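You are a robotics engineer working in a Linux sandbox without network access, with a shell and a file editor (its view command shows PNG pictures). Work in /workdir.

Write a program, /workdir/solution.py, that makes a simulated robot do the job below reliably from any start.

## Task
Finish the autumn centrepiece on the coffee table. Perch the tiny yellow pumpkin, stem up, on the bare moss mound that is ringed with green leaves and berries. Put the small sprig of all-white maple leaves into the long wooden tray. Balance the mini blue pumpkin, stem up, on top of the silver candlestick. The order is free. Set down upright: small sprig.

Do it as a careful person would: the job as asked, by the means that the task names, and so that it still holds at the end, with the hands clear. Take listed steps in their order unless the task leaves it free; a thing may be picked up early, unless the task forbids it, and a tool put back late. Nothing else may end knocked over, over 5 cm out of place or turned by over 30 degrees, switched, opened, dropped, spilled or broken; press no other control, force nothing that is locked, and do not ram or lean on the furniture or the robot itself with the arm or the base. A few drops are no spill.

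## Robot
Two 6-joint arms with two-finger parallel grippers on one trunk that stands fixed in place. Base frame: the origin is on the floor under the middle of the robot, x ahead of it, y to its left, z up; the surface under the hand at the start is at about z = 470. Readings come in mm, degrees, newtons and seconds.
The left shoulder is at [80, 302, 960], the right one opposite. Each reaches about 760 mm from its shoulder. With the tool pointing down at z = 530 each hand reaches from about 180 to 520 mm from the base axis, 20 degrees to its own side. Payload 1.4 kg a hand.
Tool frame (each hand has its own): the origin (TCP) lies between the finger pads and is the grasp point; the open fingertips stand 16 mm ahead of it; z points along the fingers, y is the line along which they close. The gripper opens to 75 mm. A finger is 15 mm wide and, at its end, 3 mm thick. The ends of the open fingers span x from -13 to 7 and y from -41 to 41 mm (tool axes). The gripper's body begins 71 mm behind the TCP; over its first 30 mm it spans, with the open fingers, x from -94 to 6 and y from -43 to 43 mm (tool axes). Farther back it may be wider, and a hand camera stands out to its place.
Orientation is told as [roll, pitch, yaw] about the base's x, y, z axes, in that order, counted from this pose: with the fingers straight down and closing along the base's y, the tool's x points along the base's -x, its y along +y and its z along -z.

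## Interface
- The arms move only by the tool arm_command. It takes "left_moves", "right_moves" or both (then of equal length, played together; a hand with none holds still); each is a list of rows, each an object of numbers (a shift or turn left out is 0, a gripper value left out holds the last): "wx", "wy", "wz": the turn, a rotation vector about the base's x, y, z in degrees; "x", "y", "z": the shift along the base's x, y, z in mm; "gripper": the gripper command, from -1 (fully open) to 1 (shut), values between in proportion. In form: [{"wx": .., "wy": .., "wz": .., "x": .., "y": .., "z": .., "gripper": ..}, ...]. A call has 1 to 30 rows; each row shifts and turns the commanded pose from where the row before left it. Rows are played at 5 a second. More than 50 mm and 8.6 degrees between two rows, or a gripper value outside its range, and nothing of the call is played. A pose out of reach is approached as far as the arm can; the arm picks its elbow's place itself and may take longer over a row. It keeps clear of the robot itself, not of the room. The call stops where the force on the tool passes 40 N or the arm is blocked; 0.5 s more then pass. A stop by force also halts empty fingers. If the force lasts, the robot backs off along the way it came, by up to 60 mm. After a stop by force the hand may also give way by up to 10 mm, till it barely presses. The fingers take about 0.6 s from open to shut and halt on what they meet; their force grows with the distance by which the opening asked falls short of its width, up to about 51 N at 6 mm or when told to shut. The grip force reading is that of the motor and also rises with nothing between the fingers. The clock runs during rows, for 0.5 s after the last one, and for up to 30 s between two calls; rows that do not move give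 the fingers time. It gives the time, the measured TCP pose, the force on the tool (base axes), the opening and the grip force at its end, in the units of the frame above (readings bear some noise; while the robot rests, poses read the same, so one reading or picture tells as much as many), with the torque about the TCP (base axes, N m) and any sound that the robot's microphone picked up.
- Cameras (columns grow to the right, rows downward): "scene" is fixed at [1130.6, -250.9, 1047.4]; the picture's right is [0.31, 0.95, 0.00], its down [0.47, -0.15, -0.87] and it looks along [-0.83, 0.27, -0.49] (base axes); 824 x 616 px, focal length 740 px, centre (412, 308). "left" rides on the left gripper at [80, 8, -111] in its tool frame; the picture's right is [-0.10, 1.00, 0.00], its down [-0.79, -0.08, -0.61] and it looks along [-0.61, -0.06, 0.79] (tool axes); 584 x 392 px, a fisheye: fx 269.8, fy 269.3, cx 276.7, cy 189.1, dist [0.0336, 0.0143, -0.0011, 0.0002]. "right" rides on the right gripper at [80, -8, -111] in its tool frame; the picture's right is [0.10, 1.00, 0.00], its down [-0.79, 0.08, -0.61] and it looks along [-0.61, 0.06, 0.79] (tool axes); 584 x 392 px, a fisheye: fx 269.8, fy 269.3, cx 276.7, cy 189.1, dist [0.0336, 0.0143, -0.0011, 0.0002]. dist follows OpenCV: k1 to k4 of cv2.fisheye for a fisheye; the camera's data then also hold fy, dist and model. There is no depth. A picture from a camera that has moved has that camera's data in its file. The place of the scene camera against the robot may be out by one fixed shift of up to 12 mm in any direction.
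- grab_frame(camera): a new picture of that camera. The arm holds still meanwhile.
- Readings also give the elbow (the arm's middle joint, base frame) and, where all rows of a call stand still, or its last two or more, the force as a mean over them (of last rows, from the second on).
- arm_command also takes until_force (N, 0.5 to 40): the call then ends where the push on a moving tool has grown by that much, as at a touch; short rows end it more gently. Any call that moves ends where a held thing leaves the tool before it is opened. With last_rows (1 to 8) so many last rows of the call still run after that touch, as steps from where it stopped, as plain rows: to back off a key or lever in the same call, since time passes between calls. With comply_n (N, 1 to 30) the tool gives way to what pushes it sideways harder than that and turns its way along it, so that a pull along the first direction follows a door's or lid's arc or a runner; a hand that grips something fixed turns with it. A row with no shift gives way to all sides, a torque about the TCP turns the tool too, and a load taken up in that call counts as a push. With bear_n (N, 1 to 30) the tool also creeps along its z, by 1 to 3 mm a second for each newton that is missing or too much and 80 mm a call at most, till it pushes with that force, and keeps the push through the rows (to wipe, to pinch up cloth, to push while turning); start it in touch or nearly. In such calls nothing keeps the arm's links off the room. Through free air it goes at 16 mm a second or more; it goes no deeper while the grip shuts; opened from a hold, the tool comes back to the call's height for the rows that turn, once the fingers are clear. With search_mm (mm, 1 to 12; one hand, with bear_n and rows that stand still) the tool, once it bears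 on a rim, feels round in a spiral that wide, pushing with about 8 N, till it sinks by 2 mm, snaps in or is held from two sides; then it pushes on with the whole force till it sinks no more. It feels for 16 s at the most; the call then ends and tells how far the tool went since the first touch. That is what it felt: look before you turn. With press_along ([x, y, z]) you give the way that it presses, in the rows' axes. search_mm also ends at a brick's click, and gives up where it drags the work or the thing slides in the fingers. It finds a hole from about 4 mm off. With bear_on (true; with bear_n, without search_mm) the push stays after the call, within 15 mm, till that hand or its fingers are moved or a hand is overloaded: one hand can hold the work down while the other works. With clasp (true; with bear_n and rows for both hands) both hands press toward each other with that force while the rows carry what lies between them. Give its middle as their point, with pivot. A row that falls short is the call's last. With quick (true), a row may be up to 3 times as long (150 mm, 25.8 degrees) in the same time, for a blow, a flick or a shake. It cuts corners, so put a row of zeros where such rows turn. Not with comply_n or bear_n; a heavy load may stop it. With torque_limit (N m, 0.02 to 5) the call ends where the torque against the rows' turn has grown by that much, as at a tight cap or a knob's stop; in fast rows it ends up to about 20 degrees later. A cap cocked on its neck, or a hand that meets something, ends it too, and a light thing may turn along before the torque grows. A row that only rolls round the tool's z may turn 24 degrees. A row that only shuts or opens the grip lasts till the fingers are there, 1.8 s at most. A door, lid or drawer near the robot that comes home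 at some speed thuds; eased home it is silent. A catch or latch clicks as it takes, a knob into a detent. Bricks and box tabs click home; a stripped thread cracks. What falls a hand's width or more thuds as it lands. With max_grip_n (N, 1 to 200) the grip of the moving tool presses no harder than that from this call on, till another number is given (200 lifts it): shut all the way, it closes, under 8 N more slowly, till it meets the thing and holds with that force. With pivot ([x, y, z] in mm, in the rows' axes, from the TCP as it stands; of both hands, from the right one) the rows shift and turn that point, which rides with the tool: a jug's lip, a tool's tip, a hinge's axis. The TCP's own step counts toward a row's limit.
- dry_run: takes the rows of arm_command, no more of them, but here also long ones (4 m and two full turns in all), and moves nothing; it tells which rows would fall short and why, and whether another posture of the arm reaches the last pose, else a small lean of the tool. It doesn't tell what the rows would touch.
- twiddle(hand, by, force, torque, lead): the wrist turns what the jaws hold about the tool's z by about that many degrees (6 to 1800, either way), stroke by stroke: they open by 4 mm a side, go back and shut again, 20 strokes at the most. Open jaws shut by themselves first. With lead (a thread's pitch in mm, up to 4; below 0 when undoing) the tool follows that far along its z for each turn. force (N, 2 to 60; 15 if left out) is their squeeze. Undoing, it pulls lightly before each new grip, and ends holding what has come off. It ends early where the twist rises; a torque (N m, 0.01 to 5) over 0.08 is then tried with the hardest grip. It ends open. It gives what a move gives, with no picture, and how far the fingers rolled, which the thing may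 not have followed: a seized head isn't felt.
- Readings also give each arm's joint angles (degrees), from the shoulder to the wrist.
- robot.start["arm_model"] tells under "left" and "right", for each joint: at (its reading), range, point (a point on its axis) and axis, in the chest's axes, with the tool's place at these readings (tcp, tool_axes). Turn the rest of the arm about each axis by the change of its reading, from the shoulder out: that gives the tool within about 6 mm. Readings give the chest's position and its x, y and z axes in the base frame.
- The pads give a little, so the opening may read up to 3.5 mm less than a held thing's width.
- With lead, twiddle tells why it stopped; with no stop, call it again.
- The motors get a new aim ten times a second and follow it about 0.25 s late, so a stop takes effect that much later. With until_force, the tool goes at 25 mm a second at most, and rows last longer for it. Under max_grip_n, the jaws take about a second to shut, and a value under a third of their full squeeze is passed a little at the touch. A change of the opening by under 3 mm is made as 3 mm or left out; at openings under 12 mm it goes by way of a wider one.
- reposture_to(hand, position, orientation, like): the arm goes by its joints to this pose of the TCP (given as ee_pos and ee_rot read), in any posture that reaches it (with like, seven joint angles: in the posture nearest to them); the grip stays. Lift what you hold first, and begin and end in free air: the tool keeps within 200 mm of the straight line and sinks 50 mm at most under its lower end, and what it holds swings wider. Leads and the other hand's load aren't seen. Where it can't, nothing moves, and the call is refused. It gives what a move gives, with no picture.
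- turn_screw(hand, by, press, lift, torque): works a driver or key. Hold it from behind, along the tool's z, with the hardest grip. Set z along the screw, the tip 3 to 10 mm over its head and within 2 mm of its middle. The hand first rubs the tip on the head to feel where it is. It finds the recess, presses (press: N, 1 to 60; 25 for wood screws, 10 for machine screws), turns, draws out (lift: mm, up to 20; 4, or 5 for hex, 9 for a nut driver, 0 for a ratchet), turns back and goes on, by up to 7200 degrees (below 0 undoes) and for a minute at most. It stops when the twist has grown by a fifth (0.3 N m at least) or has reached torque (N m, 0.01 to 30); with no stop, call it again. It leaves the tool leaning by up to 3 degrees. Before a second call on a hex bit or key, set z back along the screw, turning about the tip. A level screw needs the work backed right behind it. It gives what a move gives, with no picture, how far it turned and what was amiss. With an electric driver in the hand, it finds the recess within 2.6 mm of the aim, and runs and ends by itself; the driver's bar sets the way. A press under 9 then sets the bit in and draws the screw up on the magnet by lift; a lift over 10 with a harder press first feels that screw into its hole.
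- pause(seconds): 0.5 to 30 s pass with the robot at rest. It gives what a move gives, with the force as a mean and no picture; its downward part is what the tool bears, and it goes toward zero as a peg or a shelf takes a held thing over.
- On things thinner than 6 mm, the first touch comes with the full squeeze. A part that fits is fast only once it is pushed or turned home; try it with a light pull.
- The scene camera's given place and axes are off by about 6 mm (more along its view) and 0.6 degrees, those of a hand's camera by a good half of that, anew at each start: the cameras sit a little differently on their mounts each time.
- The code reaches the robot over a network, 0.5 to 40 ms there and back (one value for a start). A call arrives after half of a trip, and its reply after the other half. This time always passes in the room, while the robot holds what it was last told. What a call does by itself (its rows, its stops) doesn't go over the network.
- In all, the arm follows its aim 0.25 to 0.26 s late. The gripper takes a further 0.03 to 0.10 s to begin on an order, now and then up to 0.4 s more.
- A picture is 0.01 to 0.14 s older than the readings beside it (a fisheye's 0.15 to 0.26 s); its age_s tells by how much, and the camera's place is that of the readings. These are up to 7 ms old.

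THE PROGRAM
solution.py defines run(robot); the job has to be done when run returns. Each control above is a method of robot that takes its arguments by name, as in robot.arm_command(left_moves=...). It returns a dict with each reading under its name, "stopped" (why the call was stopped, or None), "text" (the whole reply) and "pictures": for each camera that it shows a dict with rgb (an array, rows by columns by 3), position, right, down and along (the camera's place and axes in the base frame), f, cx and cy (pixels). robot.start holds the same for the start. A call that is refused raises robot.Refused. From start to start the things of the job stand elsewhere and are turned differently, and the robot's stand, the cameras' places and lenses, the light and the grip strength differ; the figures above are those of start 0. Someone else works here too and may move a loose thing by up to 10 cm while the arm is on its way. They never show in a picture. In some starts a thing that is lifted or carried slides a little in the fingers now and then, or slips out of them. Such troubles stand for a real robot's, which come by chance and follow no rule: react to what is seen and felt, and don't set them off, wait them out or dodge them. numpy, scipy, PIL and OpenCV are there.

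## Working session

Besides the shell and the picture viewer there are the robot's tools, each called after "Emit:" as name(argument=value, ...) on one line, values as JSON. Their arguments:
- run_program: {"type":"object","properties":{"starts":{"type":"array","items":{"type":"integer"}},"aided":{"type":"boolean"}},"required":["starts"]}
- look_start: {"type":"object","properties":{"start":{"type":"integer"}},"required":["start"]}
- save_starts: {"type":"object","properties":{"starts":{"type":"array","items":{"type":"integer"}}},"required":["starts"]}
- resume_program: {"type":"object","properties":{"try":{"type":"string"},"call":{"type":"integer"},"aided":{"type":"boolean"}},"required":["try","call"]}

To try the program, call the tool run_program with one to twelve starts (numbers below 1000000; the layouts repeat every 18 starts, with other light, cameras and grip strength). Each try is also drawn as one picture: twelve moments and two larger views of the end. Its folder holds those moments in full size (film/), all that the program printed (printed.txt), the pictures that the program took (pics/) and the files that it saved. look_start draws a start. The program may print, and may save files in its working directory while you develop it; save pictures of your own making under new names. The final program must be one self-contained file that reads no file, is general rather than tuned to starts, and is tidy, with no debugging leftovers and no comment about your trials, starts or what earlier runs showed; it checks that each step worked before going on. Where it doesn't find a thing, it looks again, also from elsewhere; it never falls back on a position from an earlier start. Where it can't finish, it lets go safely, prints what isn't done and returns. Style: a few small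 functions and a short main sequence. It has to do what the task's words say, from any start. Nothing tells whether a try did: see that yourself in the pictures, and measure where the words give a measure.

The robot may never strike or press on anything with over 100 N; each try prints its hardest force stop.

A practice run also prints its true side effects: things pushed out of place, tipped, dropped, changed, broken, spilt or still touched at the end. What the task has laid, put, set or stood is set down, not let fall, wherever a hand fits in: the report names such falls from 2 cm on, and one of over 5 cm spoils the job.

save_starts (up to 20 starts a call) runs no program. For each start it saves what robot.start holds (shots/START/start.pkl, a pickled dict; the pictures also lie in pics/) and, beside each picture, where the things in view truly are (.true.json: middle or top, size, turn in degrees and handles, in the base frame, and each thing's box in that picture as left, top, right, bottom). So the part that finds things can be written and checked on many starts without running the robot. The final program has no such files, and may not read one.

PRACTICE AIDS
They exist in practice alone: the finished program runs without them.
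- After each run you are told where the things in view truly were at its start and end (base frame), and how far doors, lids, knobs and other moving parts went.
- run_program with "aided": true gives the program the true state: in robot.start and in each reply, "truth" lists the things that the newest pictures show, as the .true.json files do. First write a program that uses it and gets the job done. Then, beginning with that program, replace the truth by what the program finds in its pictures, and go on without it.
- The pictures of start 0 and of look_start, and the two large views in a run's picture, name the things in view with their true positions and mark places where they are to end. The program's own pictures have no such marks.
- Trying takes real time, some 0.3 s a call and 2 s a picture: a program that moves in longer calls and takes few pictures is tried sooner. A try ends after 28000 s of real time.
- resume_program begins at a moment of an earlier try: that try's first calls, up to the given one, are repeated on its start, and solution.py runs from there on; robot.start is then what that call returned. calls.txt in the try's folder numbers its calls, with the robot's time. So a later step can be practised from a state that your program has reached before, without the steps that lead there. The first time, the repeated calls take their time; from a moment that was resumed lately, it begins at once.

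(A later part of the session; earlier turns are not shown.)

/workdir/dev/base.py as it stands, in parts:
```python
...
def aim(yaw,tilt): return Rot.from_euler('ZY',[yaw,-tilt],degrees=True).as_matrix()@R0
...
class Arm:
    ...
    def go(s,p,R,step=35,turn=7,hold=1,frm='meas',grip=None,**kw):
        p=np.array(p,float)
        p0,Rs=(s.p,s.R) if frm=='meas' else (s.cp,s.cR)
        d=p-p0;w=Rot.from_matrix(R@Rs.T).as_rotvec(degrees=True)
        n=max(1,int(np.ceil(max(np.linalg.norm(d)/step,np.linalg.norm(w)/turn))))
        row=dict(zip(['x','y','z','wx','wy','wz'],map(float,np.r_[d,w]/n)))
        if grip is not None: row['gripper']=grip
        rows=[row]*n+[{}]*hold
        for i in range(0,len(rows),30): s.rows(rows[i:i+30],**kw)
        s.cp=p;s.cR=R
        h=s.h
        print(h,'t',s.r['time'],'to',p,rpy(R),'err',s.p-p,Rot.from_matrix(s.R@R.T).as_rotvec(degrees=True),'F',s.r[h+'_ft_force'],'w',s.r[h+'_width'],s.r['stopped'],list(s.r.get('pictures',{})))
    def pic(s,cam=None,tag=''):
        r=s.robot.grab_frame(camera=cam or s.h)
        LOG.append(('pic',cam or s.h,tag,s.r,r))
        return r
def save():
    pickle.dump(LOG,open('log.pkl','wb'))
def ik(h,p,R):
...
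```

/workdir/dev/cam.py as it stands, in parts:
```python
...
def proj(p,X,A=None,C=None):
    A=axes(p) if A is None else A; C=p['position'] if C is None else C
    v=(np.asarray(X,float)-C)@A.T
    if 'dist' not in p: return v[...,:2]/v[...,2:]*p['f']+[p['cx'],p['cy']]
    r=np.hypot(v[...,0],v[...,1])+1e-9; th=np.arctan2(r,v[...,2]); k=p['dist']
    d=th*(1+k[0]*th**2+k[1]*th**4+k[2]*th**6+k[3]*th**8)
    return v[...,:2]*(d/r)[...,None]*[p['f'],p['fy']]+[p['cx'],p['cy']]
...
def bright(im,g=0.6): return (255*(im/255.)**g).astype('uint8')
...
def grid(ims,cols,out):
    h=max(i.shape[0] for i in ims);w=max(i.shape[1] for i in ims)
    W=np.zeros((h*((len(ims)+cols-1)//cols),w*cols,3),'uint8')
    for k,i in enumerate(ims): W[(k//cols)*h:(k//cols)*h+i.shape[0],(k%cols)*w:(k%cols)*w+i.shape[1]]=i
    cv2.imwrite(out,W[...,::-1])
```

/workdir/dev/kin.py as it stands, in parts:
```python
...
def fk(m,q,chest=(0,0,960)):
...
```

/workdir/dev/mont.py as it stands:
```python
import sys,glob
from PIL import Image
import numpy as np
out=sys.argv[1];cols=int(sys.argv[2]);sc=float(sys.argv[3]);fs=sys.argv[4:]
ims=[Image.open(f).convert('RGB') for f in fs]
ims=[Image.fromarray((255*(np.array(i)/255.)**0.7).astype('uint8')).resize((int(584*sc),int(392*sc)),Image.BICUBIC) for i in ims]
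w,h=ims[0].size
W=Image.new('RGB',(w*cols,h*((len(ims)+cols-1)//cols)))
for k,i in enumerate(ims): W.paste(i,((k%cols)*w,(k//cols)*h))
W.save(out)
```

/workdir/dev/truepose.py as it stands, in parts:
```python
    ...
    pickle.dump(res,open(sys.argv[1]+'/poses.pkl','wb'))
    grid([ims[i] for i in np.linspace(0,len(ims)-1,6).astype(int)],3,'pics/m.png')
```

Emit:
run_program(starts=[1,7,12], aided=true)

```text
start 1: the program ran to its end; ended at 87 s after 74 calls; force stops 0; side effects: none; picture: runs/003_start1/film.png
truly, at the start (base frame, mm): tiny yellow pumpkin middle [307.0, 287.0, 494.0], turned -11.0 degrees; moss mound with leaves and berries middle [579.0, 272.0, 538.0], turned -90.0 degrees; white leaf pick middle [388.0, 111.0, 530.0], turned -97.0 degrees; centre tray top [581.0, -12.0, 478.0], turned -90.0 degrees; mini pumpkin middle [411.0, -27.0, 500.0], turned 39.0 degrees; candlestick middle [347.0, -208.0, 540.0], turned 23.0 degrees; large acorn middle [500.0, 242.0, 491.0], turned 53.0 degrees; pine cone middle [512.0, 188.0, 502.0], turned -90.0 degrees; small mint pumpkin middle [579.0, -145.0, 567.0], turned -90.0 degrees; pine cone middle [511.0, 301.0, 502.0], turned 160.0 degrees; pearl pumpkin middle [569.0, -22.0, 548.0], turned -90.0 degrees; pine cone middle [501.0, -56.0, 497.0], turned -40.0 degrees; pine cone middle [512.0, -97.0, 502.0], turned 10.0 degrees; pine cone middle [502.0, 17.0, 499.0], turned -90.0 degrees; pine cone middle [515.0, 58.0, 502.0], turned -40.0 degrees; pine cone middle [515.0, -197.0, 502.0], turned 60.0 degrees
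truly, at the end (base frame, mm): tiny yellow pumpkin middle [307.0, 287.0, 494.0], turned -11.0 degrees; moss mound with leaves and berries middle [579.0, 272.0, 538.0], turned -90.0 degrees; white leaf pick middle [388.0, 111.0, 530.0], turned -97.0 degrees; centre tray top [581.0, -12.0, 478.0], turned -90.0 degrees; mini pumpkin middle [411.0, -27.0, 500.0], turned 39.0 degrees; candlestick middle [347.0, -208.0, 540.0], turned 23.0 degrees; small mint pumpkin middle [579.0, -145.0, 567.0], turned -90.0 degrees; pine cone middle [520.0, -317.0, 502.0], turned 110.0 degrees; large acorn middle [504.0, -259.0, 491.0], turned 127.0 degrees; pine cone middle [515.0, -197.0, 502.0], turned 60.0 degrees; pine cone middle [648.0, -321.0, 502.0], turned -50.0 degrees; pine cone middle [655.0, -202.0, 502.0], turned -100.0 degrees; low moss mound with white leaves middle [589.0, -143.0, 541.0], turned -90.0 degrees; pine cone middle [512.0, -97.0, 502.0], turned 10.0 degrees; pine cone middle [652.0, -74.0, 502.0], turned -150.0 degrees; pearl pumpkin middle [569.0, -22.0, 548.0], turned -90.0 degrees
 F [2.2, -2.0, -1.3] w 75.0 None []
left t 46.0 to [250. 480. 820.] [0. 0. 0.] err [ 0.5 -2.7 -0.5] [ 0.3 -0.5  0.1] F [-1.5, -2.5, 0.1] w 75.0 None []
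right t 49.2 to [ 540.3 -230.7  659.6] [  0.  -20.    1.4] err [ 2.  -0.   4.8] [ 0.5 -0.6  0.4] F [-5.0, -1.3, 2.4] w 75.0 None []
right t 50.5 to [ 506.9 -150.3  684.4] [  0.  -20.   19.1] err [ 0.1 -1.5 -4.2] [-0.1  0.1 -0.8] F [5.0, 1.7, -4.6] w 75.0 None []
right t 52.3 to [395.7 -30.4 683.4] [  0. -30.  47.] err [-1.8 -4.5 -4.8] [-0.7  0.4 -0.4] F [1.4, 1.0, -3.0] w 75.0 None []
right t 54.7 to [ 457.4 -293.6  755.1] [  0.  -20.   32.3] err [-3.6 -0.2 -6.5] [-0.3  0.9 -0.2] F [-0.9, 0.0, -2.4] w 75.0 None []
right t 57.2 to [293.1 -29.  740.7] [ -0.  -40.  -24.6] err [ 18.5 -31.3   2.9] [0.2 2.6 7.3] F [-0.5, -1.3, 0.1] w 75.0 None []
right t 59.7 to [ 471.7 -236.2  660.5] [  0.  -40.  -10.5] err [ 23.1 -31.1   5. ] [-0.8  1.5  6.5] F [-2.9, -0.3, 0.9] w 75.0 None []
right t 61.7 to [502.1 -52.8 667.8] [  0.  -10.  -40.2] err [ 23.9 -32.9   6.4] [ 3.  -0.6  6.7] F [-7.0, -3.6, 2.9] w 75.0 None []
right t 63.5 to [380.4 -38.7 775.1] [  0.  -20.  -32.9] err [ 19.2 -29.2  -3.6] [2.2 1.6 7. ] F [4.2, 1.7, -1.4] w 75.0 None []
right t 65.7 to [ 457.8 -163.   785.2] [  0.  -10.   10.3] err [ 22.1 -30.4   4.1] [2.  1.8 6.1] F [-4.3, -0.1, 0.5] w 75.0 None []
right t 67.4 to [464.4 -53.1 767.8] [ 0.   0.  43.6] err [ 23.9 -30.2   2.5] [1.7 3.1 5.6] F [-1.2, -0.5, 0.4] w 75.0 None []
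right t 69.8 to [306.9  24.7 758. ] [ -0.  -30.    3.5] err [ 19.3 -32.3  -2.8] [-0.3  2.8  7.2] F [2.3, 2.6, -1.8] w 75.0 None []
right t 72.5 to [ 555.4 -133.9  702.4] [  0.  -10.  -13.7] err [ 21.2 -31.8   5.1] [2.5 0.6 6.3] F [-4.4, -0.8, 2.1] w 75.0 None []
right t 74.3 to [435.7 -33.1 770.8] [ -0.  -20.  -44.8] err [ 20.1 -29.4  -6.1] [2.4 0.8 7.1] F [4.2, 2.1, -2.6] w 75.0 None []
right t 76.7 to [ 575.1 -290.8  760.1] [ -0.  -10.    2.3] err [ 14.6 -16.    7.3] [1.8 0.4 3.5] F [-0.9, 0.1, 0.3] w 75.0 None []
right t 79.0 to [ 403.7 -190.8  696.1] [  0.  -30.  -42.6] err [ 10.5 -16.6  -2.1] [1.4 1.5 4.6] F [2.3, -0.4, -2.6] w 75.0 None []
right t 80.9 to [ 531.6 -282.3  775.1] [  0.    0.  -55.1] err [ 13.5 -16.6   7.2] [ 2.3 -2.4  3.3] F [-7.0, 0.6, 0.0] w 75.0 None []
right t 85.3 to [ 498.7 -144.3  748. ] [ 0.   0.  64.2] err [  9.8 -16.7  -3.4] [0.2 4.2 2.9] F [7.0, 2.8, -2.2] w 75.0 None []
right t 87.1 to [ 534.  -271.9  699.8] [ 0.   0.  49.3] err [ 16.1 -14.5   6.3] [0.7 2.4 3.4] F [-12.4, -1.0, 3.4] w 75.0 None []

start 7: the program ran to its end; ended at 92 s after 74 calls; force stops 0; side effects: none; picture: runs/003_start7/film.png
truly, at the start (base frame, mm): tiny yellow pumpkin middle [429.0, 336.0, 494.0], turned -94.0 degrees; moss mound with leaves and berries middle [629.0, 308.0, 538.0], turned -90.0 degrees; white leaf pick middle [338.0, 189.0, 530.0], turned 86.0 degrees; mini pumpkin middle [362.0, 38.0, 500.0], turned -19.0 degrees; candlestick middle [433.0, -166.0, 540.0], turned -115.0 degrees; large acorn middle [550.0, 278.0, 491.0], turned 53.0 degrees; pine cone middle [562.0, 224.0, 502.0], turned -90.0 degrees; pine cone middle [561.0, 337.0, 502.0], turned 160.0 degrees; small mint pumpkin middle [629.0, -109.0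, 567.0], turned -90.0 degrees; pine cone middle [562.0, -61.0, 502.0], turned 10.0 degrees; pine cone middle [551.0, -20.0, 497.0], turned -40.0 degrees; pine cone middle [565.0, 94.0, 502.0], turned -40.0 degrees; pine cone middle [565.0, -161.0, 502.0], turned 60.0 degrees; pearl pumpkin middle [619.0, 14.0, 548.0], turned -90.0 degrees; pine cone middle [552.0, 53.0, 499.0], turned -90.0 degrees; large acorn middle [554.0, -223.0, 491.0], turned 127.0 degrees
truly, at the end (base frame, mm): tiny yellow pumpkin middle [429.0, 336.0, 494.0], turned -94.0 degrees; moss mound with leaves and berries middle [629.0, 308.0, 538.0], turned -90.0 degrees; white leaf pick middle [338.0, 189.0, 530.0], turned 86.0 degrees; mini pumpkin middle [362.0, 38.0, 500.0], turned -19.0 degrees; candlestick middle [433.0, -166.0, 540.0], turned -115.0 degrees; small mint pumpkin middle [629.0, -109.0, 567.0], turned -90.0 degrees; pine cone middle [565.0, -161.0, 502.0], turned 60.0 degrees; large acorn middle [554.0, -223.0, 491.0], turned 127.0 degrees; pine cone middle [570.0, -281.0, 502.0], turned 110.0 degrees; low moss mound with white leaves middle [639.0, -107.0, 541.0], turned -90.0 degrees; pine cone middle [705.0, -166.0, 502.0], turned -100.0 degrees; pine cone middle [698.0, -285.0, 502.0], turned -50.0 degrees; pine cone middle [562.0, -61.0, 502.0], turned 10.0 degrees; pearl pumpkin middle [619.0, 14.0, 548.0], turned -90.0 degrees; pine cone middle [551.0, -20.0, 497.0], turned -40.0 degrees; pine cone middle [702.0, -38.0, 502.0], turned -150.0 degrees
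2] err [3.2 1.9 3.2] [-0.2 -0.4  0.4] F [-1.1, 1.2, 0.9] w 74.9 None []
left t 43.1 to [250. 480. 820.] [0. 0. 0.] err [-1.7 -2.9 -6.2] [-0.7  0.3  0.2] F [0.5, 0.0, -2.3] w 74.9 None []
right t 47.1 to [510.  -13.7 705.7] [  0. -40.  18.] err [-1.4 -3.1  5.9] [0.3 0.3 0.3] F [-3.7, -3.2, 2.7] w 74.9 None []
right t 48.9 to [ 457.8 -127.   785.2] [  0.  -10.   10.3] err [-4.2 -0.6 -3.7] [-0.5  0.6  0.2] F [4.3, 2.5, -2.6] w 74.9 None []
right t 51.2 to [435.7   2.9 770.8] [ -0.  -20.  -44.8] err [-0.5 -0.9  3.4] [0.4 0.2 0.4] F [-5.2, -5.1, 0.9] w 74.9 None []
right t 53.8 to [ 575.1 -254.8  760.1] [ -0.  -10.    2.3] err [ 4.8 -0.6 10. ] [-0.4 -1.2 -0.2] F [1.5, 0.0, 2.6] w 74.9 None []
right t 56.4 to [ 531.6 -246.3  775.1] [  0.    0.  -55.1] err [-3.5 -0.9 -4.7] [-0.4  0.9  0.8] F [1.9, 0.8, -1.6] w 74.9 None []
right t 60.2 to [ 534.  -235.9  699.8] [ 0.   0.  49.3] err [ 1.7 -3.9  4.6] [-0.1 -0.3 -0.7] F [-3.0, -0.8, 1.1] w 74.9 None []
right t 63.4 to [457.3 -90.8 735.2] [  0.  -20.  -30.3] err [-0.8 -2.5 -4.3] [0.1 0.7 0.3] F [3.4, 1.4, -1.8] w 74.9 None []
right t 67.1 to [551.1 -27.8 657.7] [  0.  -30.   69.7] err [ 3.1 -0.   7.4] [-0.  -0.4 -0.3] F [-4.4, -1.0, 2.6] w 74.9 None []
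right t 69.3 to [ 470.6 -244.9  661.7] [  0. -30.  39.] err [-2.2  0.8 -1.5] [0.1 0.8 0.3] F [2.5, 0.5, -2.9] w 74.9 None []
right t 71.1 to [ 395.1 -192.2  769.3] [ -0.  -40.   51.2] err [ 3.6 -4.4 -0.4] [-0.3 -0.1 -0.5] F [3.3, 0.1, -2.6] w 74.9 None []
right t 73.1 to [ 573.1 -130.3  715.8] [ -0.  -30.   21.2] err [ 2.3 -1.2  8.6] [ 0.3 -0.5  0.2] F [-9.6, -2.6, 3.6] w 74.9 None []
right t 76.5 to [ 497.6 -121.3  762.8] [  0. -10. -62.] err [-2.8 -4.6 -7.2] [-0.6  1.1  0.1] F [2.3, 1.9, -2.7] w 74.9 None []
right t 78.6 to [414.7 -61.3 662.2] [  0. -40. -27.] err [4.2 1.6 4. ] [ 1.  -0.2 -0.1] F [-0.2, -0.2, 1.1] w 74.9 None []
right t 80.4 to [383.6   1.9 789.3] [  0.  -30.  -19.2] err [ 2.2 -6.3 -6.6] [-0.9  0.5 -0.4] F [-0.2, -1.0, -1.6] w 74.9 None []
right t 82.7 to [ 514.  -160.2  730.1] [  0.    0.  -12.5] err [ 7.2 -0.7 10.6] [ 0.  -1.3 -0.3] F [-4.8, -0.7, 2.1] w 74.9 None []
right t 85.5 to [449.   32.3 700.6] [  0.  -30.   37.3] err [ 0.4 -3.5 -2.2] [-0.2  0.8 -0.2] F [1.1, 0.9, -0.2] w 74.9 None []
right t 88.2 to [ 509.4 -136.8  712.5] [ -0.  -30.  -28.8] err [ 0.8  1.9 -0.7] [0.3 0.3 0.4] F [-1.7, -0.9, 0.3] w 74.9 None []
right t 91.6 to [ 579.4 -205.2  785.7] [  0.  -30.   56.1] err [ 2.  -1.2  4.1] [-0.1 -0.5 -0.3] F [-4.6, 0.6, 0.4] w 74.9 None []

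start 12: the program ran to its end; ended at 89 s after 74 calls; force stops 0; side effects: none; picture: runs/003_start12/film.png
truly, at the start (base frame, mm): tiny yellow pumpkin middle [390.0, 307.0, 494.0], turned -62.0 degrees; moss mound with leaves and berries middle [546.0, 219.0, 538.0], turned -90.0 degrees; white leaf pick middle [344.0, 37.0, 530.0], turned -156.0 degrees; centre tray top [548.0, -65.0, 478.0], turned -90.0 degrees; mini pumpkin middle [337.0, -103.0, 500.0], turned -70.0 degrees; candlestick middle [327.0, -321.0, 540.0], turned 98.0 degrees; small mint pumpkin middle [546.0, -198.0, 567.0], turned -90.0 degrees; pine cone middle [482.0, -250.0, 502.0], turned 60.0 degrees; pine cone middle [479.0, -150.0, 502.0], turned 10.0 degrees; pearl pumpkin middle [536.0, -75.0, 548.0], turned -90.0 degrees; low moss mound with white leaves middle [556.0, -196.0, 541.0], turned -90.0 degrees; pine cone middle [468.0, -109.0, 497.0], turned -40.0 degrees; large acorn middle [471.0, -312.0, 491.0], turned 127.0 degrees; pine cone middle [487.0, -370.0, 502.0], turned 110.0 degrees; pine cone middle [469.0, -36.0, 499.0], turned -90.0 degrees; pine cone middle [622.0, -255.0, 502.0], turned -100.0 degrees
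truly, at the end (base frame, mm): tiny yellow pumpkin middle [390.0, 307.0, 494.0], turned -62.0 degrees; moss mound with leaves and berries middle [546.0, 219.0, 538.0], turned -90.0 degrees; white leaf pick middle [344.0, 37.0, 530.0], turned -156.0 degrees; centre tray top [548.0, -65.0, 478.0], turned -90.0 degrees; mini pumpkin middle [337.0, -103.0, 500.0], turned -70.0 degrees; candlestick middle [327.0, -321.0, 540.0], turned 98.0 degrees; small mint pumpkin middle [546.0, -198.0, 567.0], turned -90.0 degrees; pine cone middle [482.0, -250.0, 502.0], turned 60.0 degrees; large acorn middle [471.0, -312.0, 491.0], turned 127.0 degrees; pine cone middle [479.0, -150.0, 502.0], turned 10.0 degrees; pine cone middle [487.0, -370.0, 502.0], turned 110.0 degrees; low moss mound with white leaves middle [556.0, -196.0, 541.0], turned -90.0 degrees; pine cone middle [468.0, -109.0, 497.0], turned -40.0 degrees; pearl pumpkin middle [536.0, -75.0, 548.0], turned -90.0 degrees; pine cone middle [469.0, -36.0, 499.0], turned -90.0 degrees; pine cone middle [622.0, -255.0, 502.0], turned -100.0 degrees
[]
left t 48.1 to [250. 480. 820.] [0. 0. 0.] err [-0.2 -1.7 -5.4] [-0.4  0.5  0.2] F [3.0, 1.7, -1.9] w 75.1 None []
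right t 51.4 to [395.7 -83.4 683.4] [  0. -30.  47.] err [-3.9  0.6  6.9] [ 0.3 -0.   0.2] F [-1.4, -1.0, 1.6] w 75.1 None []
right t 53.8 to [ 457.4 -346.6  755.1] [  0.  -20.   32.3] err [-5.2 -2.   2. ] [-0.1  0.2 -0.3] F [-5.8, 2.1, 1.1] w 75.1 None []
right t 56.0 to [293.1 -82.  740.7] [ -0.  -40.  -24.6] err [ 19.  -32.2   1.9] [0.4 2.7 7.5] F [-0.2, -3.3, 3.1] w 75.1 None []
right t 58.5 to [ 471.7 -289.2  660.5] [  0.  -40.  -10.5] err [ 21.6 -32.8   3.5] [-0.7  1.5  6.8] F [-1.6, 0.6, 3.3] w 75.1 None []
right t 61.4 to [ 395.8 -172.8  690.8] [ -0.  -30.   64.1] err [ 13.  -35.5  -2.8] [-2.3  1.9  6.6] F [-0.2, -0.3, -2.3] w 75.1 None []
right t 65.3 to [ 502.1 -105.8  667.8] [  0.  -10.  -40.2] err [ 20.7 -30.4   9.3] [ 3.8 -0.6  6.9] F [-4.6, -3.0, 2.2] w 75.1 None []
right t 68.5 to [256.9  -7.5 791.8] [ -0.  -30.   41.1] err [ 19.3 -34.2   0.7] [-1.6  2.2  6.8] F [2.9, 2.0, -1.0] w 75.1 None []
right t 69.6 to [279.4 -14.9 739.3] [ -0.  -30.    3.1] err [  4.5 -29.   41.2] [-0.5  2.1 33. ] F [-0.4, -0.2, 1.4] w 75.1 None []
right t 71.5 to [380.4 -91.7 775.1] [  0.  -20.  -32.9] err [  4.3 -29.4  40.9] [ 5.3 -1.5 33. ] F [-4.4, -2.2, -0.7] w 75.1 None []
right t 73.2 to [ 499.9 -144.2  701.2] [  0.   10.  -40.9] err [  2.5 -28.1  42.9] [ 16.6 -12.2  25.5] F [-6.0, -0.8, 0.4] w 75.1 None []
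right t 75.6 to [ 457.8 -216.   785.2] [  0.  -10.   10.3] err [  1.4 -25.5  35.9] [10.8  4.7 30.9] F [5.0, 0.4, -1.4] w 75.1 None []
right t 77.3 to [ 464.4 -106.1  767.8] [ 0.   0.  43.6] err [  3.2 -26.8  43.1] [10.6 12.2 28.6] F [-9.1, -4.3, 0.4] w 75.1 None []
right t 79.0 to [371.9 -62.7 650.3] [  0.  -30.   28.9] err [  5.7 -23.   39.9] [-1.4  1.5 33.3] F [1.2, 0.2, 0.3] w 75.1 None []
right t 80.6 to [306.9 -28.3 758. ] [ -0.  -30.    3.5] err [  1.3 -26.6  35.9] [-0.3  2.4 33.3] F [-0.1, 0.6, -2.3] w 75.1 None []
right t 83.1 to [ 555.4 -186.9  702.4] [  0.  -10.  -13.7] err [  4.7 -27.7  44. ] [10.7 -0.8 30.7] F [-7.2, -0.4, 1.6] w 75.1 None []
right t 84.8 to [435.7 -86.1 770.8] [ -0.  -20.  -44.8] err [  1.7 -26.9  35.3] [ 5.4 -1.5 32.7] F [4.7, 1.9, -1.4] w 75.1 None []
right t 87.2 to [ 575.1 -343.8  760.1] [ -0.  -10.    2.3] err [-7.9 -3.5 48. ] [ 9.5  0.9 26.8] F [0.1, -0.9, 1.5] w 75.1 None []
right t 89.4 to [ 403.7 -243.8  696.1] [  0.  -30.  -42.6] err [-8.4 -2.5 39.2] [ 1.3  0.9 28.9] F [2.8, -0.8, -3.6] w 75.1 None []
```

```bash
cd /workdir; python3 - <<'E'
import pickle
for s in (1,12):
  L=pickle.load(open(f'runs/003_start{s}/log.pkl','rb'))
  for l in L:
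    if l[0]=='move':
        t=l[4]['text'].split('\n')
        ex=[x for x in t if not x.startswith(('left','right','time','chest'))]
        if ex or l[4]['stopped']: print(l[4]['time'],ex,l[4]['stopped'],l[4][l[1]+'_joint angles'],l[4][l[1]+'_ee_pos'],[k for k in l[4] if not k.startswith(('left','right','chest'))])
E
for s in 1 7 12; do python3 dev/truepose.py runs/003_start$s > runs/003_start$s/poses.txt; done; cat runs/003_start7/poses.txt
```

```text
l [529. 180. 667.] [ 12.  60.  94.  -2.  78. -21.] d [ 6.3 -0.7  3.3] w [-0.3 -0.1  2.9] sd 1.6 0.3 117
l [564. 179. 727.] [ 13.  62.  70.  28.  85. -13.] d [ 5.9 -3.  -1.5] w [-0.2 -0.8  3. ] sd 2.0 0.4 134
l [446. 104. 737.] [ 27.  45. 100.  15.  88.  -5.] d [ 6.8 -2.2 -1.8] w [-0.2 -0.7  2.8] sd 2.4 0.4 142
l [446.  22. 729.] [ 37.  54.  84.  25. 103.  38.] d [ 8.   4.7 -1.9] w [-0.8 -1.4  2.7] sd 2.0 0.4 170
l [571. 102. 709.] [21. 71. 55. 33. 92.  5.] d [ 6.5 -2.1 -2.1] w [-0.3 -1.   2.8] sd 2.3 0.5 127
l [436. 320. 668.] [-12.  50. 128. -26.  61. -42.] d [ 1.1 -5.5  6.8] w [-0.3  0.1  2.7] sd 2.9 0.4 138
l [517. 143. 772.] [19. 49. 84. 27. 90.  1.] d [ 6.6 -1.1 -2.3] w [-0.4 -1.   2.8] sd 2.2 0.4 154
l [444. 209. 695.] [ 14.  46. 112.   4.  97.  19.] d [ 4.8 -1.3  0.1] w [-0.1 -1.6  2.8] sd 2.8 0.5 128
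l [529. 139. 658.] [18. 75. 58. 38. 96. 34.] d [  6.5  -6.1 -11.6] w [ 3.  -2.9  3.9] sd 1.7 0.4 107
l [548. 198. 740.] [12. 57. 76. 29. 96. 17.] d [ 9.7 -2.1 -0.1] w [-0.1 -0.6  2.8] sd 3.8 0.7 109
l [419. 208. 752.] [  7.  29. 135. -16.  66. -33.] d [ 5.4 -5.2 -0.6] w [-0.6  0.1  2.1] sd 2.3 0.4 136
l [478. 177. 757.] [ 16.  42. 101.  17.  88.  -4.] d [ 6.7 -1.8 -0.1] w [-0.2 -0.9  3. ] sd 1.9 0.3 154
l [570. 144. 745.] [ 18.  69.  50.  51. 107.  59.] d [-5.1 12.7 -4.2] w [-0.8 -4.1  2.1] sd 5.6 0.9 88
l [532. 330. 732.] [-11.  50.  98.   9.  56. -55.] d [  6.1 -10.7   1.4] w [-0.3  0.8  2.1] sd 3.9 0.6 132
l [543. 245. 663.] [ 7. 64. 82. 13. 93.  8.] d [6.  0.5 0.4] w [-0.1 -1.2  2.9] sd 2.3 0.6 90
l [504. 164. 676.] [ 18.  60.  87.  17. 102.  35.] d [ 3.6 -0.7 -6.3] w [ 0.6 -3.   3.3] sd 2.8 0.5 107
l [474. 247. 662.] [  7.  53. 126. -40.  88.  -3.] d [ 5.4 -1.2  4.2] w [-1.2 -1.2  2.4] sd 2.3 0.4 115
l [505.  67. 671.] [ 28.  76.  54.  40.  88. -12.] d [ 5.8 -1.2 -4. ] w [ 0.1 -1.2  2.8] sd 1.6 0.4 105
r [509. -17. 712.] [ 34.  56.  94.  -9. 100.  13.] d [2.  2.1 9.2] w [ 2.7 -2.1 -1.4] sd 2.8 0.5 83
r [ 454. -128.  782.] [23. 46. 85. 40. 92. 13.] d [2.  5.8 0.9] w [ 1.  -2.9 -2.3] sd 2.7 0.5 181
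r [435.   2. 774.] [ 40.  56.  67.  54. 110.  85.] d [ 5.2 -0.5  3.8] w [ 1.8 -2.7 -2.4] sd 2.6 0.5 134
r [ 580. -255.  770.] [ 5. 70. 41. 57. 91.  3.] d [ 0.9  0.4 -1.4] w [ 0.7 -4.  -2.1] sd 5.5 1.2 139
r [ 528. -247.  770.] [ 2. 63. 56. 61. 90. 56.] d [-1.9 -7.9 -4.2] w [ 0.  -4.4 -1.5] sd 5.8 1.3 71
r [ 536. -240.  704.] [ 10.  75.  49.  56.  90. -38.] d [2.3 6.2 0.3] w [ 0.2 -2.8 -2.5] sd 2.0 0.5 110
r [456. -93. 731.] [ 29.  51.  89.  30. 107.  58.] d [5.1 2.  6.1] w [ 1.3 -2.9 -2.5] sd 2.3 0.5 125
r [554. -28. 665.] [ 26.  78.  54.  25.  70. -40.] d [-2.8 10.7  8. ] w [ 0.8 -1.5 -1.9] sd 1.6 0.4 103
r [ 468. -244.  660.] [  4.  53. 113. -11.  73. -31.] d [0.9 3.7 9.2] w [ 0.9 -2.3 -1.9] sd 1.2 0.3 141
r [ 399. -197.  769.] [  9.  23. 139. -14.  65. -34.] d [ 1.6  5.  10.9] w [ 0.9 -1.6 -2. ] sd 2.9 0.4 160
r [ 575. -132.  724.] [18. 60. 78. 12. 88. -3.] d [ 2.6  5.7 12.5] w [ 1.3 -1.9 -2.3] sd 2.6 0.5 116
r [ 495. -126.  756.] [ 20.  58.  70.  52. 100.  82.] d [ 3.  -4.8  2.7] w [ 0.2 -3.4 -2.1] sd 3.2 0.6 91
r [419. -60. 666.] [ 43.  57. 104.   2. 126.  65.] d [ 3.3 -1.2  6.9] w [ 2.9 -3.1 -1.8] sd 2.5 0.5 89
r [386.  -4. 783.] [ 48.  42.  94.  32. 118.  64.] d [2.  2.3 4.6] w [ 2.6 -2.8 -1.9] sd 2.9 0.4 154
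r [ 521. -161.  741.] [14. 72. 46. 61. 90. 27.] d [6.9 2.2 1.5] w [-0.  -2.9 -2.8] sd 2.9 0.7 153
r [449.  29. 698.] [40. 58. 88.  5. 91.  3.] d [14.2 -3.4 -2.8] w [ 4.9  0.2 -0.7] sd 2.2 0.5 103
r [ 510. -135.  712.] [ 24.  55.  90.  16. 113.  49.] d [1.8 2.8 8.2] w [ 1.5 -3.2 -1.9] sd 3.2 0.6 71
r [ 581. -206.  790.] [  7.  54.  70.  34.  68. -45.] d [3.3 8.6 5.2] w [ 0.7 -1.3 -1.7] sd 3.4 0.5 150
```

```bash
cd /workdir; cat > dev/errfit.py <<'E'
from cam import *
from kin import *
import sys
def basis(m,h,q):
    p,R,pts,ax=fk(m,q);J=[0,1,3,4,5,6]
    cols=[np.r_[np.cross(ax[j],p-pts[j])*np.pi/180,ax[j]] for j in J]
    # gravity torques
    ms=[(.5*(pts[1]+pts[3]),1.2,1),(pts[3]*.5+pts[4]*.5,1.0,3),(pts[4]*.6+pts[6]*.4,.6,4),(pts[6]+R@[10,0,40],.7,6)]
    tau=[sum(np.cross((c-pts[j])/1000,[0,0,-9.8*w])@ax[j] for c,w,k in ms if k>=j) for j in J]
    cam=p+R@[80,0,-111]
    mount=[np.r_[R[:,i],0,0,0] for i in range(3)]+[np.r_[np.cross(R[:,i],p-cam)*np.pi/180,R[:,i]] for i in range(3)]
    return np.array(cols).T,np.array(tau),np.array(mount).T
if __name__=='__main__':
 for s in (1,7,12):
  res=pickle.load(open(f'runs/003_start{s}/poses.pkl','rb'))
  M=pickle.load(open(f'shots/{s}/start.pkl','rb'))['arm_model']
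  for h in('left','right'):
    rr=[r for r in res if r[0]==h];B=[basis(M[h],h,r[1]) for r in rr]
    A=[np.c_[b[0],(b[0]*b[1])[:,1:5],b[2]] for b in B]
    pri=np.r_[[3]*6,[.3,.5,1,1],[4]*3,[.4]*3]
    Wt=[np.linalg.cholesky(np.linalg.inv(r[3]+np.diag([1]*3+[.04]*3))).T for r in rr];w=np.ones(len(rr))
    for it in range(10):
        x=np.linalg.lstsq(np.vstack([wi*W@a for wi,W,a in zip(w,Wt,A)]+[np.diag(1/pri)]),np.concatenate([wi*W@r[2] for wi,W,r in zip(w,Wt,rr)]+[0*pri]),rcond=None)[0]
        e=np.array([np.linalg.norm(W@(a@x-r[2])) for W,a,r in zip(Wt,A,rr)]);w=1/np.sqrt(1+(e/3)**2)
    np.set_printoptions(precision=2)
    print(s,h,'off',x[:6],'sag',x[6:10],'mount',x[10:])
    np.set_printoptions(precision=1)
    E=np.array([r[2]-a@x for a,r in zip(A,rr)]);print('   chi',e,'\n   med',np.median(abs(E),0))
E
python3 dev/errfit.py
```

```text
1 left off [ 0.18 -0.47  0.95 -2.95 -0.63 -0.95] sag [ 0.02  0.09 -0.07 -0.17] mount [-5.36 -1.94  5.6   0.06 -0.28  0.06]
   chi [5.  2.4 1.8 3.4 2.4 1.8 3.  1.7 1.5 3.8 1.  1.4 2.2 3.1 2.2 2.7 1.4 2.4] 
   med [1.5 1.7 0.8 0.2 0.2 0.2]
1 right off [ 0.67  0.5   0.16 -0.65  1.19 -2.32] sag [-0.06  0.13  0.2  -0.56] mount [-3.88  1.07 -2.15  0.08 -0.33 -0.06]
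   chi [2.9 2.2 5.8 1.7 1.8 2.2 2.5 0.8 1.1 3.5 3.  1.5 0.8 3.2 2.2 2.6 3.8 1.9] 
   med [1.5 1.7 1.7 0.1 0.4 0.1]
7 left off [ 0.39 -0.92  1.26 -1.67  1.18  2.91] sag [ 0.03  0.03 -0.11 -1.05] mount [-4.89  2.74  3.86  0.06 -0.14 -0.11]
   chi [3.  0.7 1.2 2.2 0.8 1.9 0.3 1.9 8.6 2.  2.3 1.2 2.7 2.4 1.  3.6 1.6 2. ] 
   med [1.  2.4 1.2 0.1 0.2 0.1]
7 right off [ 0.23 -3.11  3.07 -3.35  0.43  2.43] sag [ 0.11  0.03 -0.06  1.  ] mount [-3.55 -0.03  0.51 -0.04 -0.32  0.04]
   chi [1.6 1.9 1.8 2.  2.  2.1 1.1 4.5 1.6 2.4 2.6 2.5 2.2 1.  2.6 8.8 1.6 2. ] 
   med [1.9 1.8 1.5 0.1 0.3 0.2]
12 left off [ 0.    2.43 -3.25  3.8   1.41 -1.91] sag [-0.09  0.19  1.14 -1.43] mount [-8.46  1.38  5.58 -0.17 -0.14  0.  ]
   chi [3.4 3.7 2.4 5.1 5.  2.7 2.7 3.5 2.4 2.3 5.5 0.9 2.6 1.9 3.  2.4 6.2 3.2] 
   med [0.9 2.4 1.5 0.2 0.6 0.2]
12 right off [ 0.15  0.85 -0.16 -1.26  0.44  0.75] sag [-0.05  0.1   0.11 -0.6 ] mount [ 0.28 -0.74 -2.79 -0.16 -0.45  0.03]
   chi [2.9 4.3 3.1 4.4 1.1 2.5 3.  2.5 1.7 1.  2.2 2.5 5.2 1.6 1.4 1.8 4.8 3. ] 
   med [1.3 1.5 1.9 0.2 0.3 0.2]
```

```bash
cd /workdir; cat > dev/a3.py <<'E'
from cam import *
import json
ims=[]
for name,ss in (('white leaf pick',[0,1,2,4,5,6,7,9,10,12,13,15]),('candlestick',[1,6,7]),('mini pumpkin',[3]),('tiny yellow pumpkin',[6]),('moss mound with leaves and berries',[4])):
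  for s in ss:
    d=pickle.load(open(f'shots/{s}/start.pkl','rb'));p=d['pictures']['scene']
    t=[t for t in json.load(open(f'shots/{s}/pics/000_scene.true.json'))['things'] if t['name']==name][0]
    b=t['box'];c=np.array([b[0]+b[2],b[1]+b[3]])/2;D=np.linalg.norm(p['position']-t['centre']);k=(1.8 if 'pumpkin' not in name else 4)*D/p['f']
    M=np.array([[k,0,145-k*c[0]],[0,k,145-k*c[1]]])
    im=cv2.warpAffine(bright(p['rgb']),M,(290,290),flags=cv2.INTER_CUBIC)
    v=p['position']-t['centre'];az=(np.degrees(np.arctan2(v[1],v[0]))-t['yaw']+180)%360-180
    cv2.putText(im,f'{s} az {az:.0f} el {np.degrees(np.arcsin(v[2]/D)):.0f}',(3,14),0,.5,(255,255,0));ims.append(im)
grid(ims,6,'pics/m.png')
E
python3 dev/a3.py
```

```text
(no output)
```

View /workdir/pics/m.png

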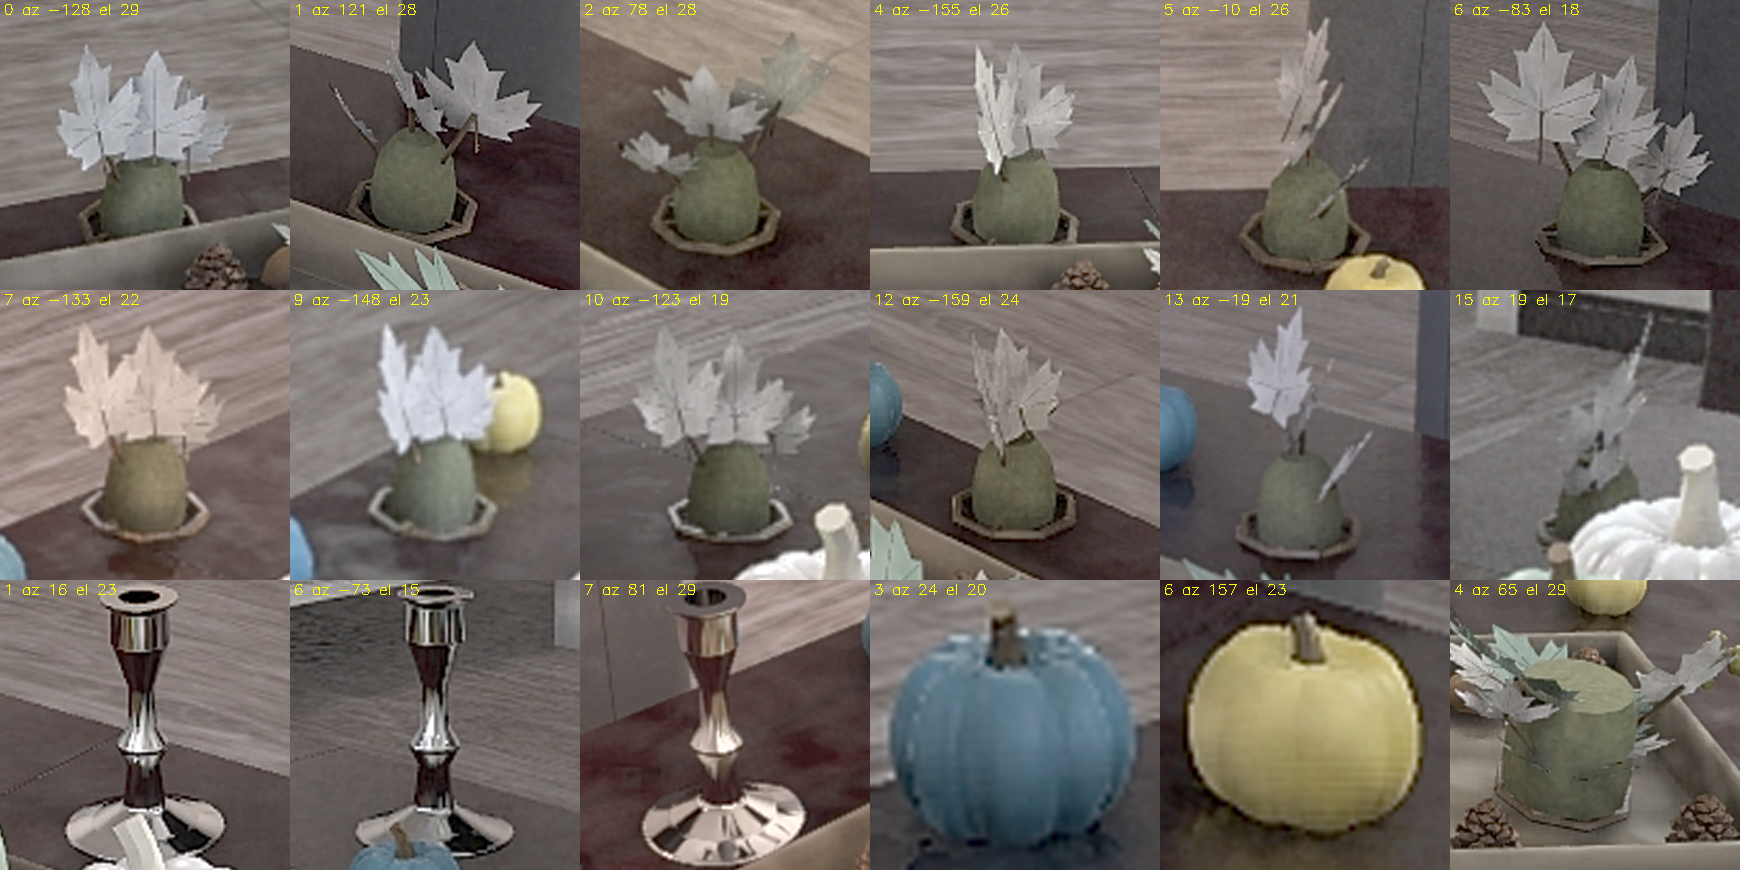

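```bash
cd /workdir; sed -i "s/^        print(h,'t',/        note(h,'t',/; s/,list(s.r.get('pictures',{})))/)/" dev/base.py; cat >> dev/base.py <<'E'
def note(*a):
    print(*a,file=open('notes.txt','a'))
def thing(r,name):
    return [t for t in r['truth'] if t['name']==name][0]
E
cat > dev/ex3.py <<'E'
def run(robot):
    t=thing(robot.start,'white leaf pick');s=np.array(t['centre']);yaw=t['yaw']
    L=Arm(robot,'left');Rr=Arm(robot,'right')
    try:
        Rr.go([250,-480,820],aim(0,0),frm='cmd')
        for y,tilt,back,z in [(0,0,0,760),(0,-15,-40,640),(0,10,20,630),(0,30,50,640),(-35,20,40,630),(-70,20,40,630),(-100,25,40,630),(-130,20,40,630),(-70,-10,-30,640),(30,20,40,630),(60,20,40,630),(40,-10,-30,640),(0,0,0,700)]:
            R=aim(y,tilt);p=np.r_[s[:2]-back*np.array([np.cos(np.radians(y)),np.sin(np.radians(y))]),z]
            q,D=ik('left',p,R);note(q,D)
            L.go(p,R,frm='cmd');L.pic()
        ex=np.array([np.cos(np.radians(yaw)),np.sin(np.radians(yaw)),0]);ey=np.array([-ex[1],ex[0],0])
        R=aim(0,0)
        for off,z in [(-30,60),(5,50),(5,30)]:
            L.go(s+ex*off+ey*60+[0,0,130],R,frm='cmd',grip=1)
            L.go(s+ex*off+ey*60+[0,0,z],R,frm='cmd')
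            L.go(s+ex*off-ey*30+[0,0,z],R,frm='cmd',step=6)
            r=L.pic('scene');note(thing(r,'white leaf pick'));L.pic()
            L.go(s+ex*off-ey*30+[0,0,130],R,frm='cmd')
    finally: save()
E
cat dev/base.py dev/ex3.py > solution.py
```

```text
(no output)
```

Emit:
run_program(starts=[6], aided=true)

```text
start 6: the program ran to its end; ended at 51 s after 45 calls; force stops 0; side effects: none; picture: runs/004_start6/film.png
truly, at the start (base frame, mm): tiny yellow pumpkin middle [366.0, 237.0, 494.0], turned -132.0 degrees; moss mound with leaves and berries middle [634.0, 169.0, 538.0], turned -90.0 degrees; white leaf pick middle [337.0, 71.0, 530.0], turned 116.0 degrees; centre tray top [636.0, -115.0, 478.0], turned -90.0 degrees; mini pumpkin middle [456.0, -82.0, 500.0], turned -38.0 degrees; candlestick middle [333.0, -184.0, 540.0], turned 118.0 degrees; pine cone middle [556.0, -159.0, 497.0], turned -40.0 degrees; pine cone middle [567.0, -201.0, 502.0], turned 10.0 degrees; pine cone middle [557.0, -86.0, 499.0], turned -90.0 degrees; small mint pumpkin middle [634.0, -248.0, 567.0], turned -90.0 degrees; pearl pumpkin middle [624.0, -126.0, 548.0], turned -90.0 degrees; pine cone middle [570.0, -45.0, 502.0], turned -40.0 degrees; pine cone middle [570.0, -300.0, 502.0], turned 60.0 degrees; large acorn middle [559.0, -362.0, 491.0], turned 127.0 degrees; low moss mound with white leaves middle [644.0, -246.0, 541.0], turned -90.0 degrees; large acorn middle [555.0, 139.0, 491.0], turned 53.0 degrees
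truly, at the end (base frame, mm): tiny yellow pumpkin middle [366.0, 237.0, 494.0], turned -132.0 degrees; moss mound with leaves and berries middle [634.0, 169.0, 538.0], turned -90.0 degrees; white leaf pick middle [326.0, -12.0, 530.0], turned 119.0 degrees; centre tray top [636.0, -115.0, 478.0], turned -90.0 degrees; mini pumpkin middle [456.0, -82.0, 500.0], turned -38.0 degrees; candlestick middle [333.0, -184.0, 540.0], turned 118.0 degrees; pine cone middle [567.0, 85.0, 502.0], turned -90.0 degrees; large acorn middle [555.0, 139.0, 491.0], turned 53.0 degrees; pine cone middle [566.0, 198.0, 502.0], turned 160.0 degrees; pine cone middle [570.0, -45.0, 502.0], turned -40.0 degrees; pine cone middle [557.0, -86.0, 499.0], turned -90.0 degrees; pine cone middle [556.0, -159.0, 497.0], turned -40.0 degrees; pearl pumpkin middle [624.0, -126.0, 548.0], turned -90.0 degrees; centrepiece tray middle [636.0, -115.0, 492.0], turned -90.0 degrees; pine cone middle [567.0, -201.0, 502.0], turned 10.0 degrees; pine cone middle [710.0, 95.0, 502.0], turned 0.0 degrees
```

```bash
cd /workdir; tail -15 runs/004_start6/notes.txt | cut -c1-200; python3 dev/mont.py pics/m.png 4 0.75 $(ls runs/004_start6/pics/*left.png | tail -16)
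```

```text
left t 29.7 to [296.2  17.7 660. ] [0. 0. 0.] err [-1.4  0.6  1.4] [ 0.1 -0.  -0.4] F [-1.1, 1.6, 0.4] w 0.0 None
left t 30.8 to [296.2  17.7 590. ] [0. 0. 0.] err [-2.1 -0.7  1.1] [ 0.   0.  -0.3] F [-1.7, 2.7, 2.4] w 0.0 None
left t 34.5 to [377.1  57.2 590. ] [0. 0. 0.] err [ 3.2 -3.8  3.3] [-0.3 -0.7 -0.1] F [-4.2, 2.3, 1.9] w 0.0 None
{'name': 'white leaf pick', 'centre': [326.0, -12.0, 530.0], 'size': [127.0, 78.0, 123.0], 'yaw': 119.0, 'tilt': 0, 'foot_top_z': [469.0, 592.0]}
left t 35.7 to [377.1  57.2 660. ] [0. 0. 0.] err [ 0.8 -1.4 -4.7] [ 0.  -0.3  0. ] F [3.2, -1.9, -2.2] w 0.0 None
left t 37.0 to [280.9  49.2 660. ] [0. 0. 0.] err [-0.7  0.4 -4.7] [ 0.4  0.4 -0.3] F [2.9, -2.8, -1.8] w 0.0 None
left t 38.3 to [280.9  49.2 580. ] [0. 0. 0.] err [ 0.9 -2.   1. ] [-0.1 -0.2 -0.1] F [-1.5, 0.8, 2.8] w 0.0 None
left t 42.0 to [361.8  88.6 580. ] [0. 0. 0.] err [ 3.1 -4.8  3.6] [-0.2 -0.7 -0. ] F [-3.0, 1.6, 3.3] w 0.0 None
{'name': 'white leaf pick', 'centre': [326.0, -12.0, 530.0], 'size': [127.0, 78.0, 123.0], 'yaw': 119.0, 'tilt': 0, 'foot_top_z': [469.0, 592.0]}
left t 43.4 to [361.8  88.6 660. ] [0. 0. 0.] err [ 0.4 -2.1 -5.1] [ 0.1 -0.1  0. ] F [3.6, -2.5, -4.1] w 0.0 None
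left t 44.7 to [280.9  49.2 660. ] [0. 0. 0.] err [-3.4 -3.2 -6.5] [ 0.5  0.5 -0.3] F [2.6, -0.9, -3.4] w 0.0 None
left t 46.0 to [280.9  49.2 560. ] [0. 0. 0.] err [-1.2 -5.   2. ] [-0.1 -0.2 -0.2] F [-1.8, 2.0, 2.6] w 0.0 None
left t 49.8 to [361.8  88.6 560. ] [0. 0. 0.] err [ 2.9 -5.1  3.6] [-0.2 -0.7 -0. ] F [-3.1, 0.9, 1.5] w 0.0 None
{'name': 'white leaf pick', 'centre': [326.0, -12.0, 530.0], 'size': [127.0, 78.0, 123.0], 'yaw': 119.0, 'tilt': 0, 'foot_top_z': [469.0, 592.0]}
left t 51.1 to [361.8  88.6 660. ] [0. 0. 0.] err [ 0.2 -3.  -4.6] [ 0.1 -0.2  0. ] F [2.6, -2.6, -2.9] w 0.0 None
```

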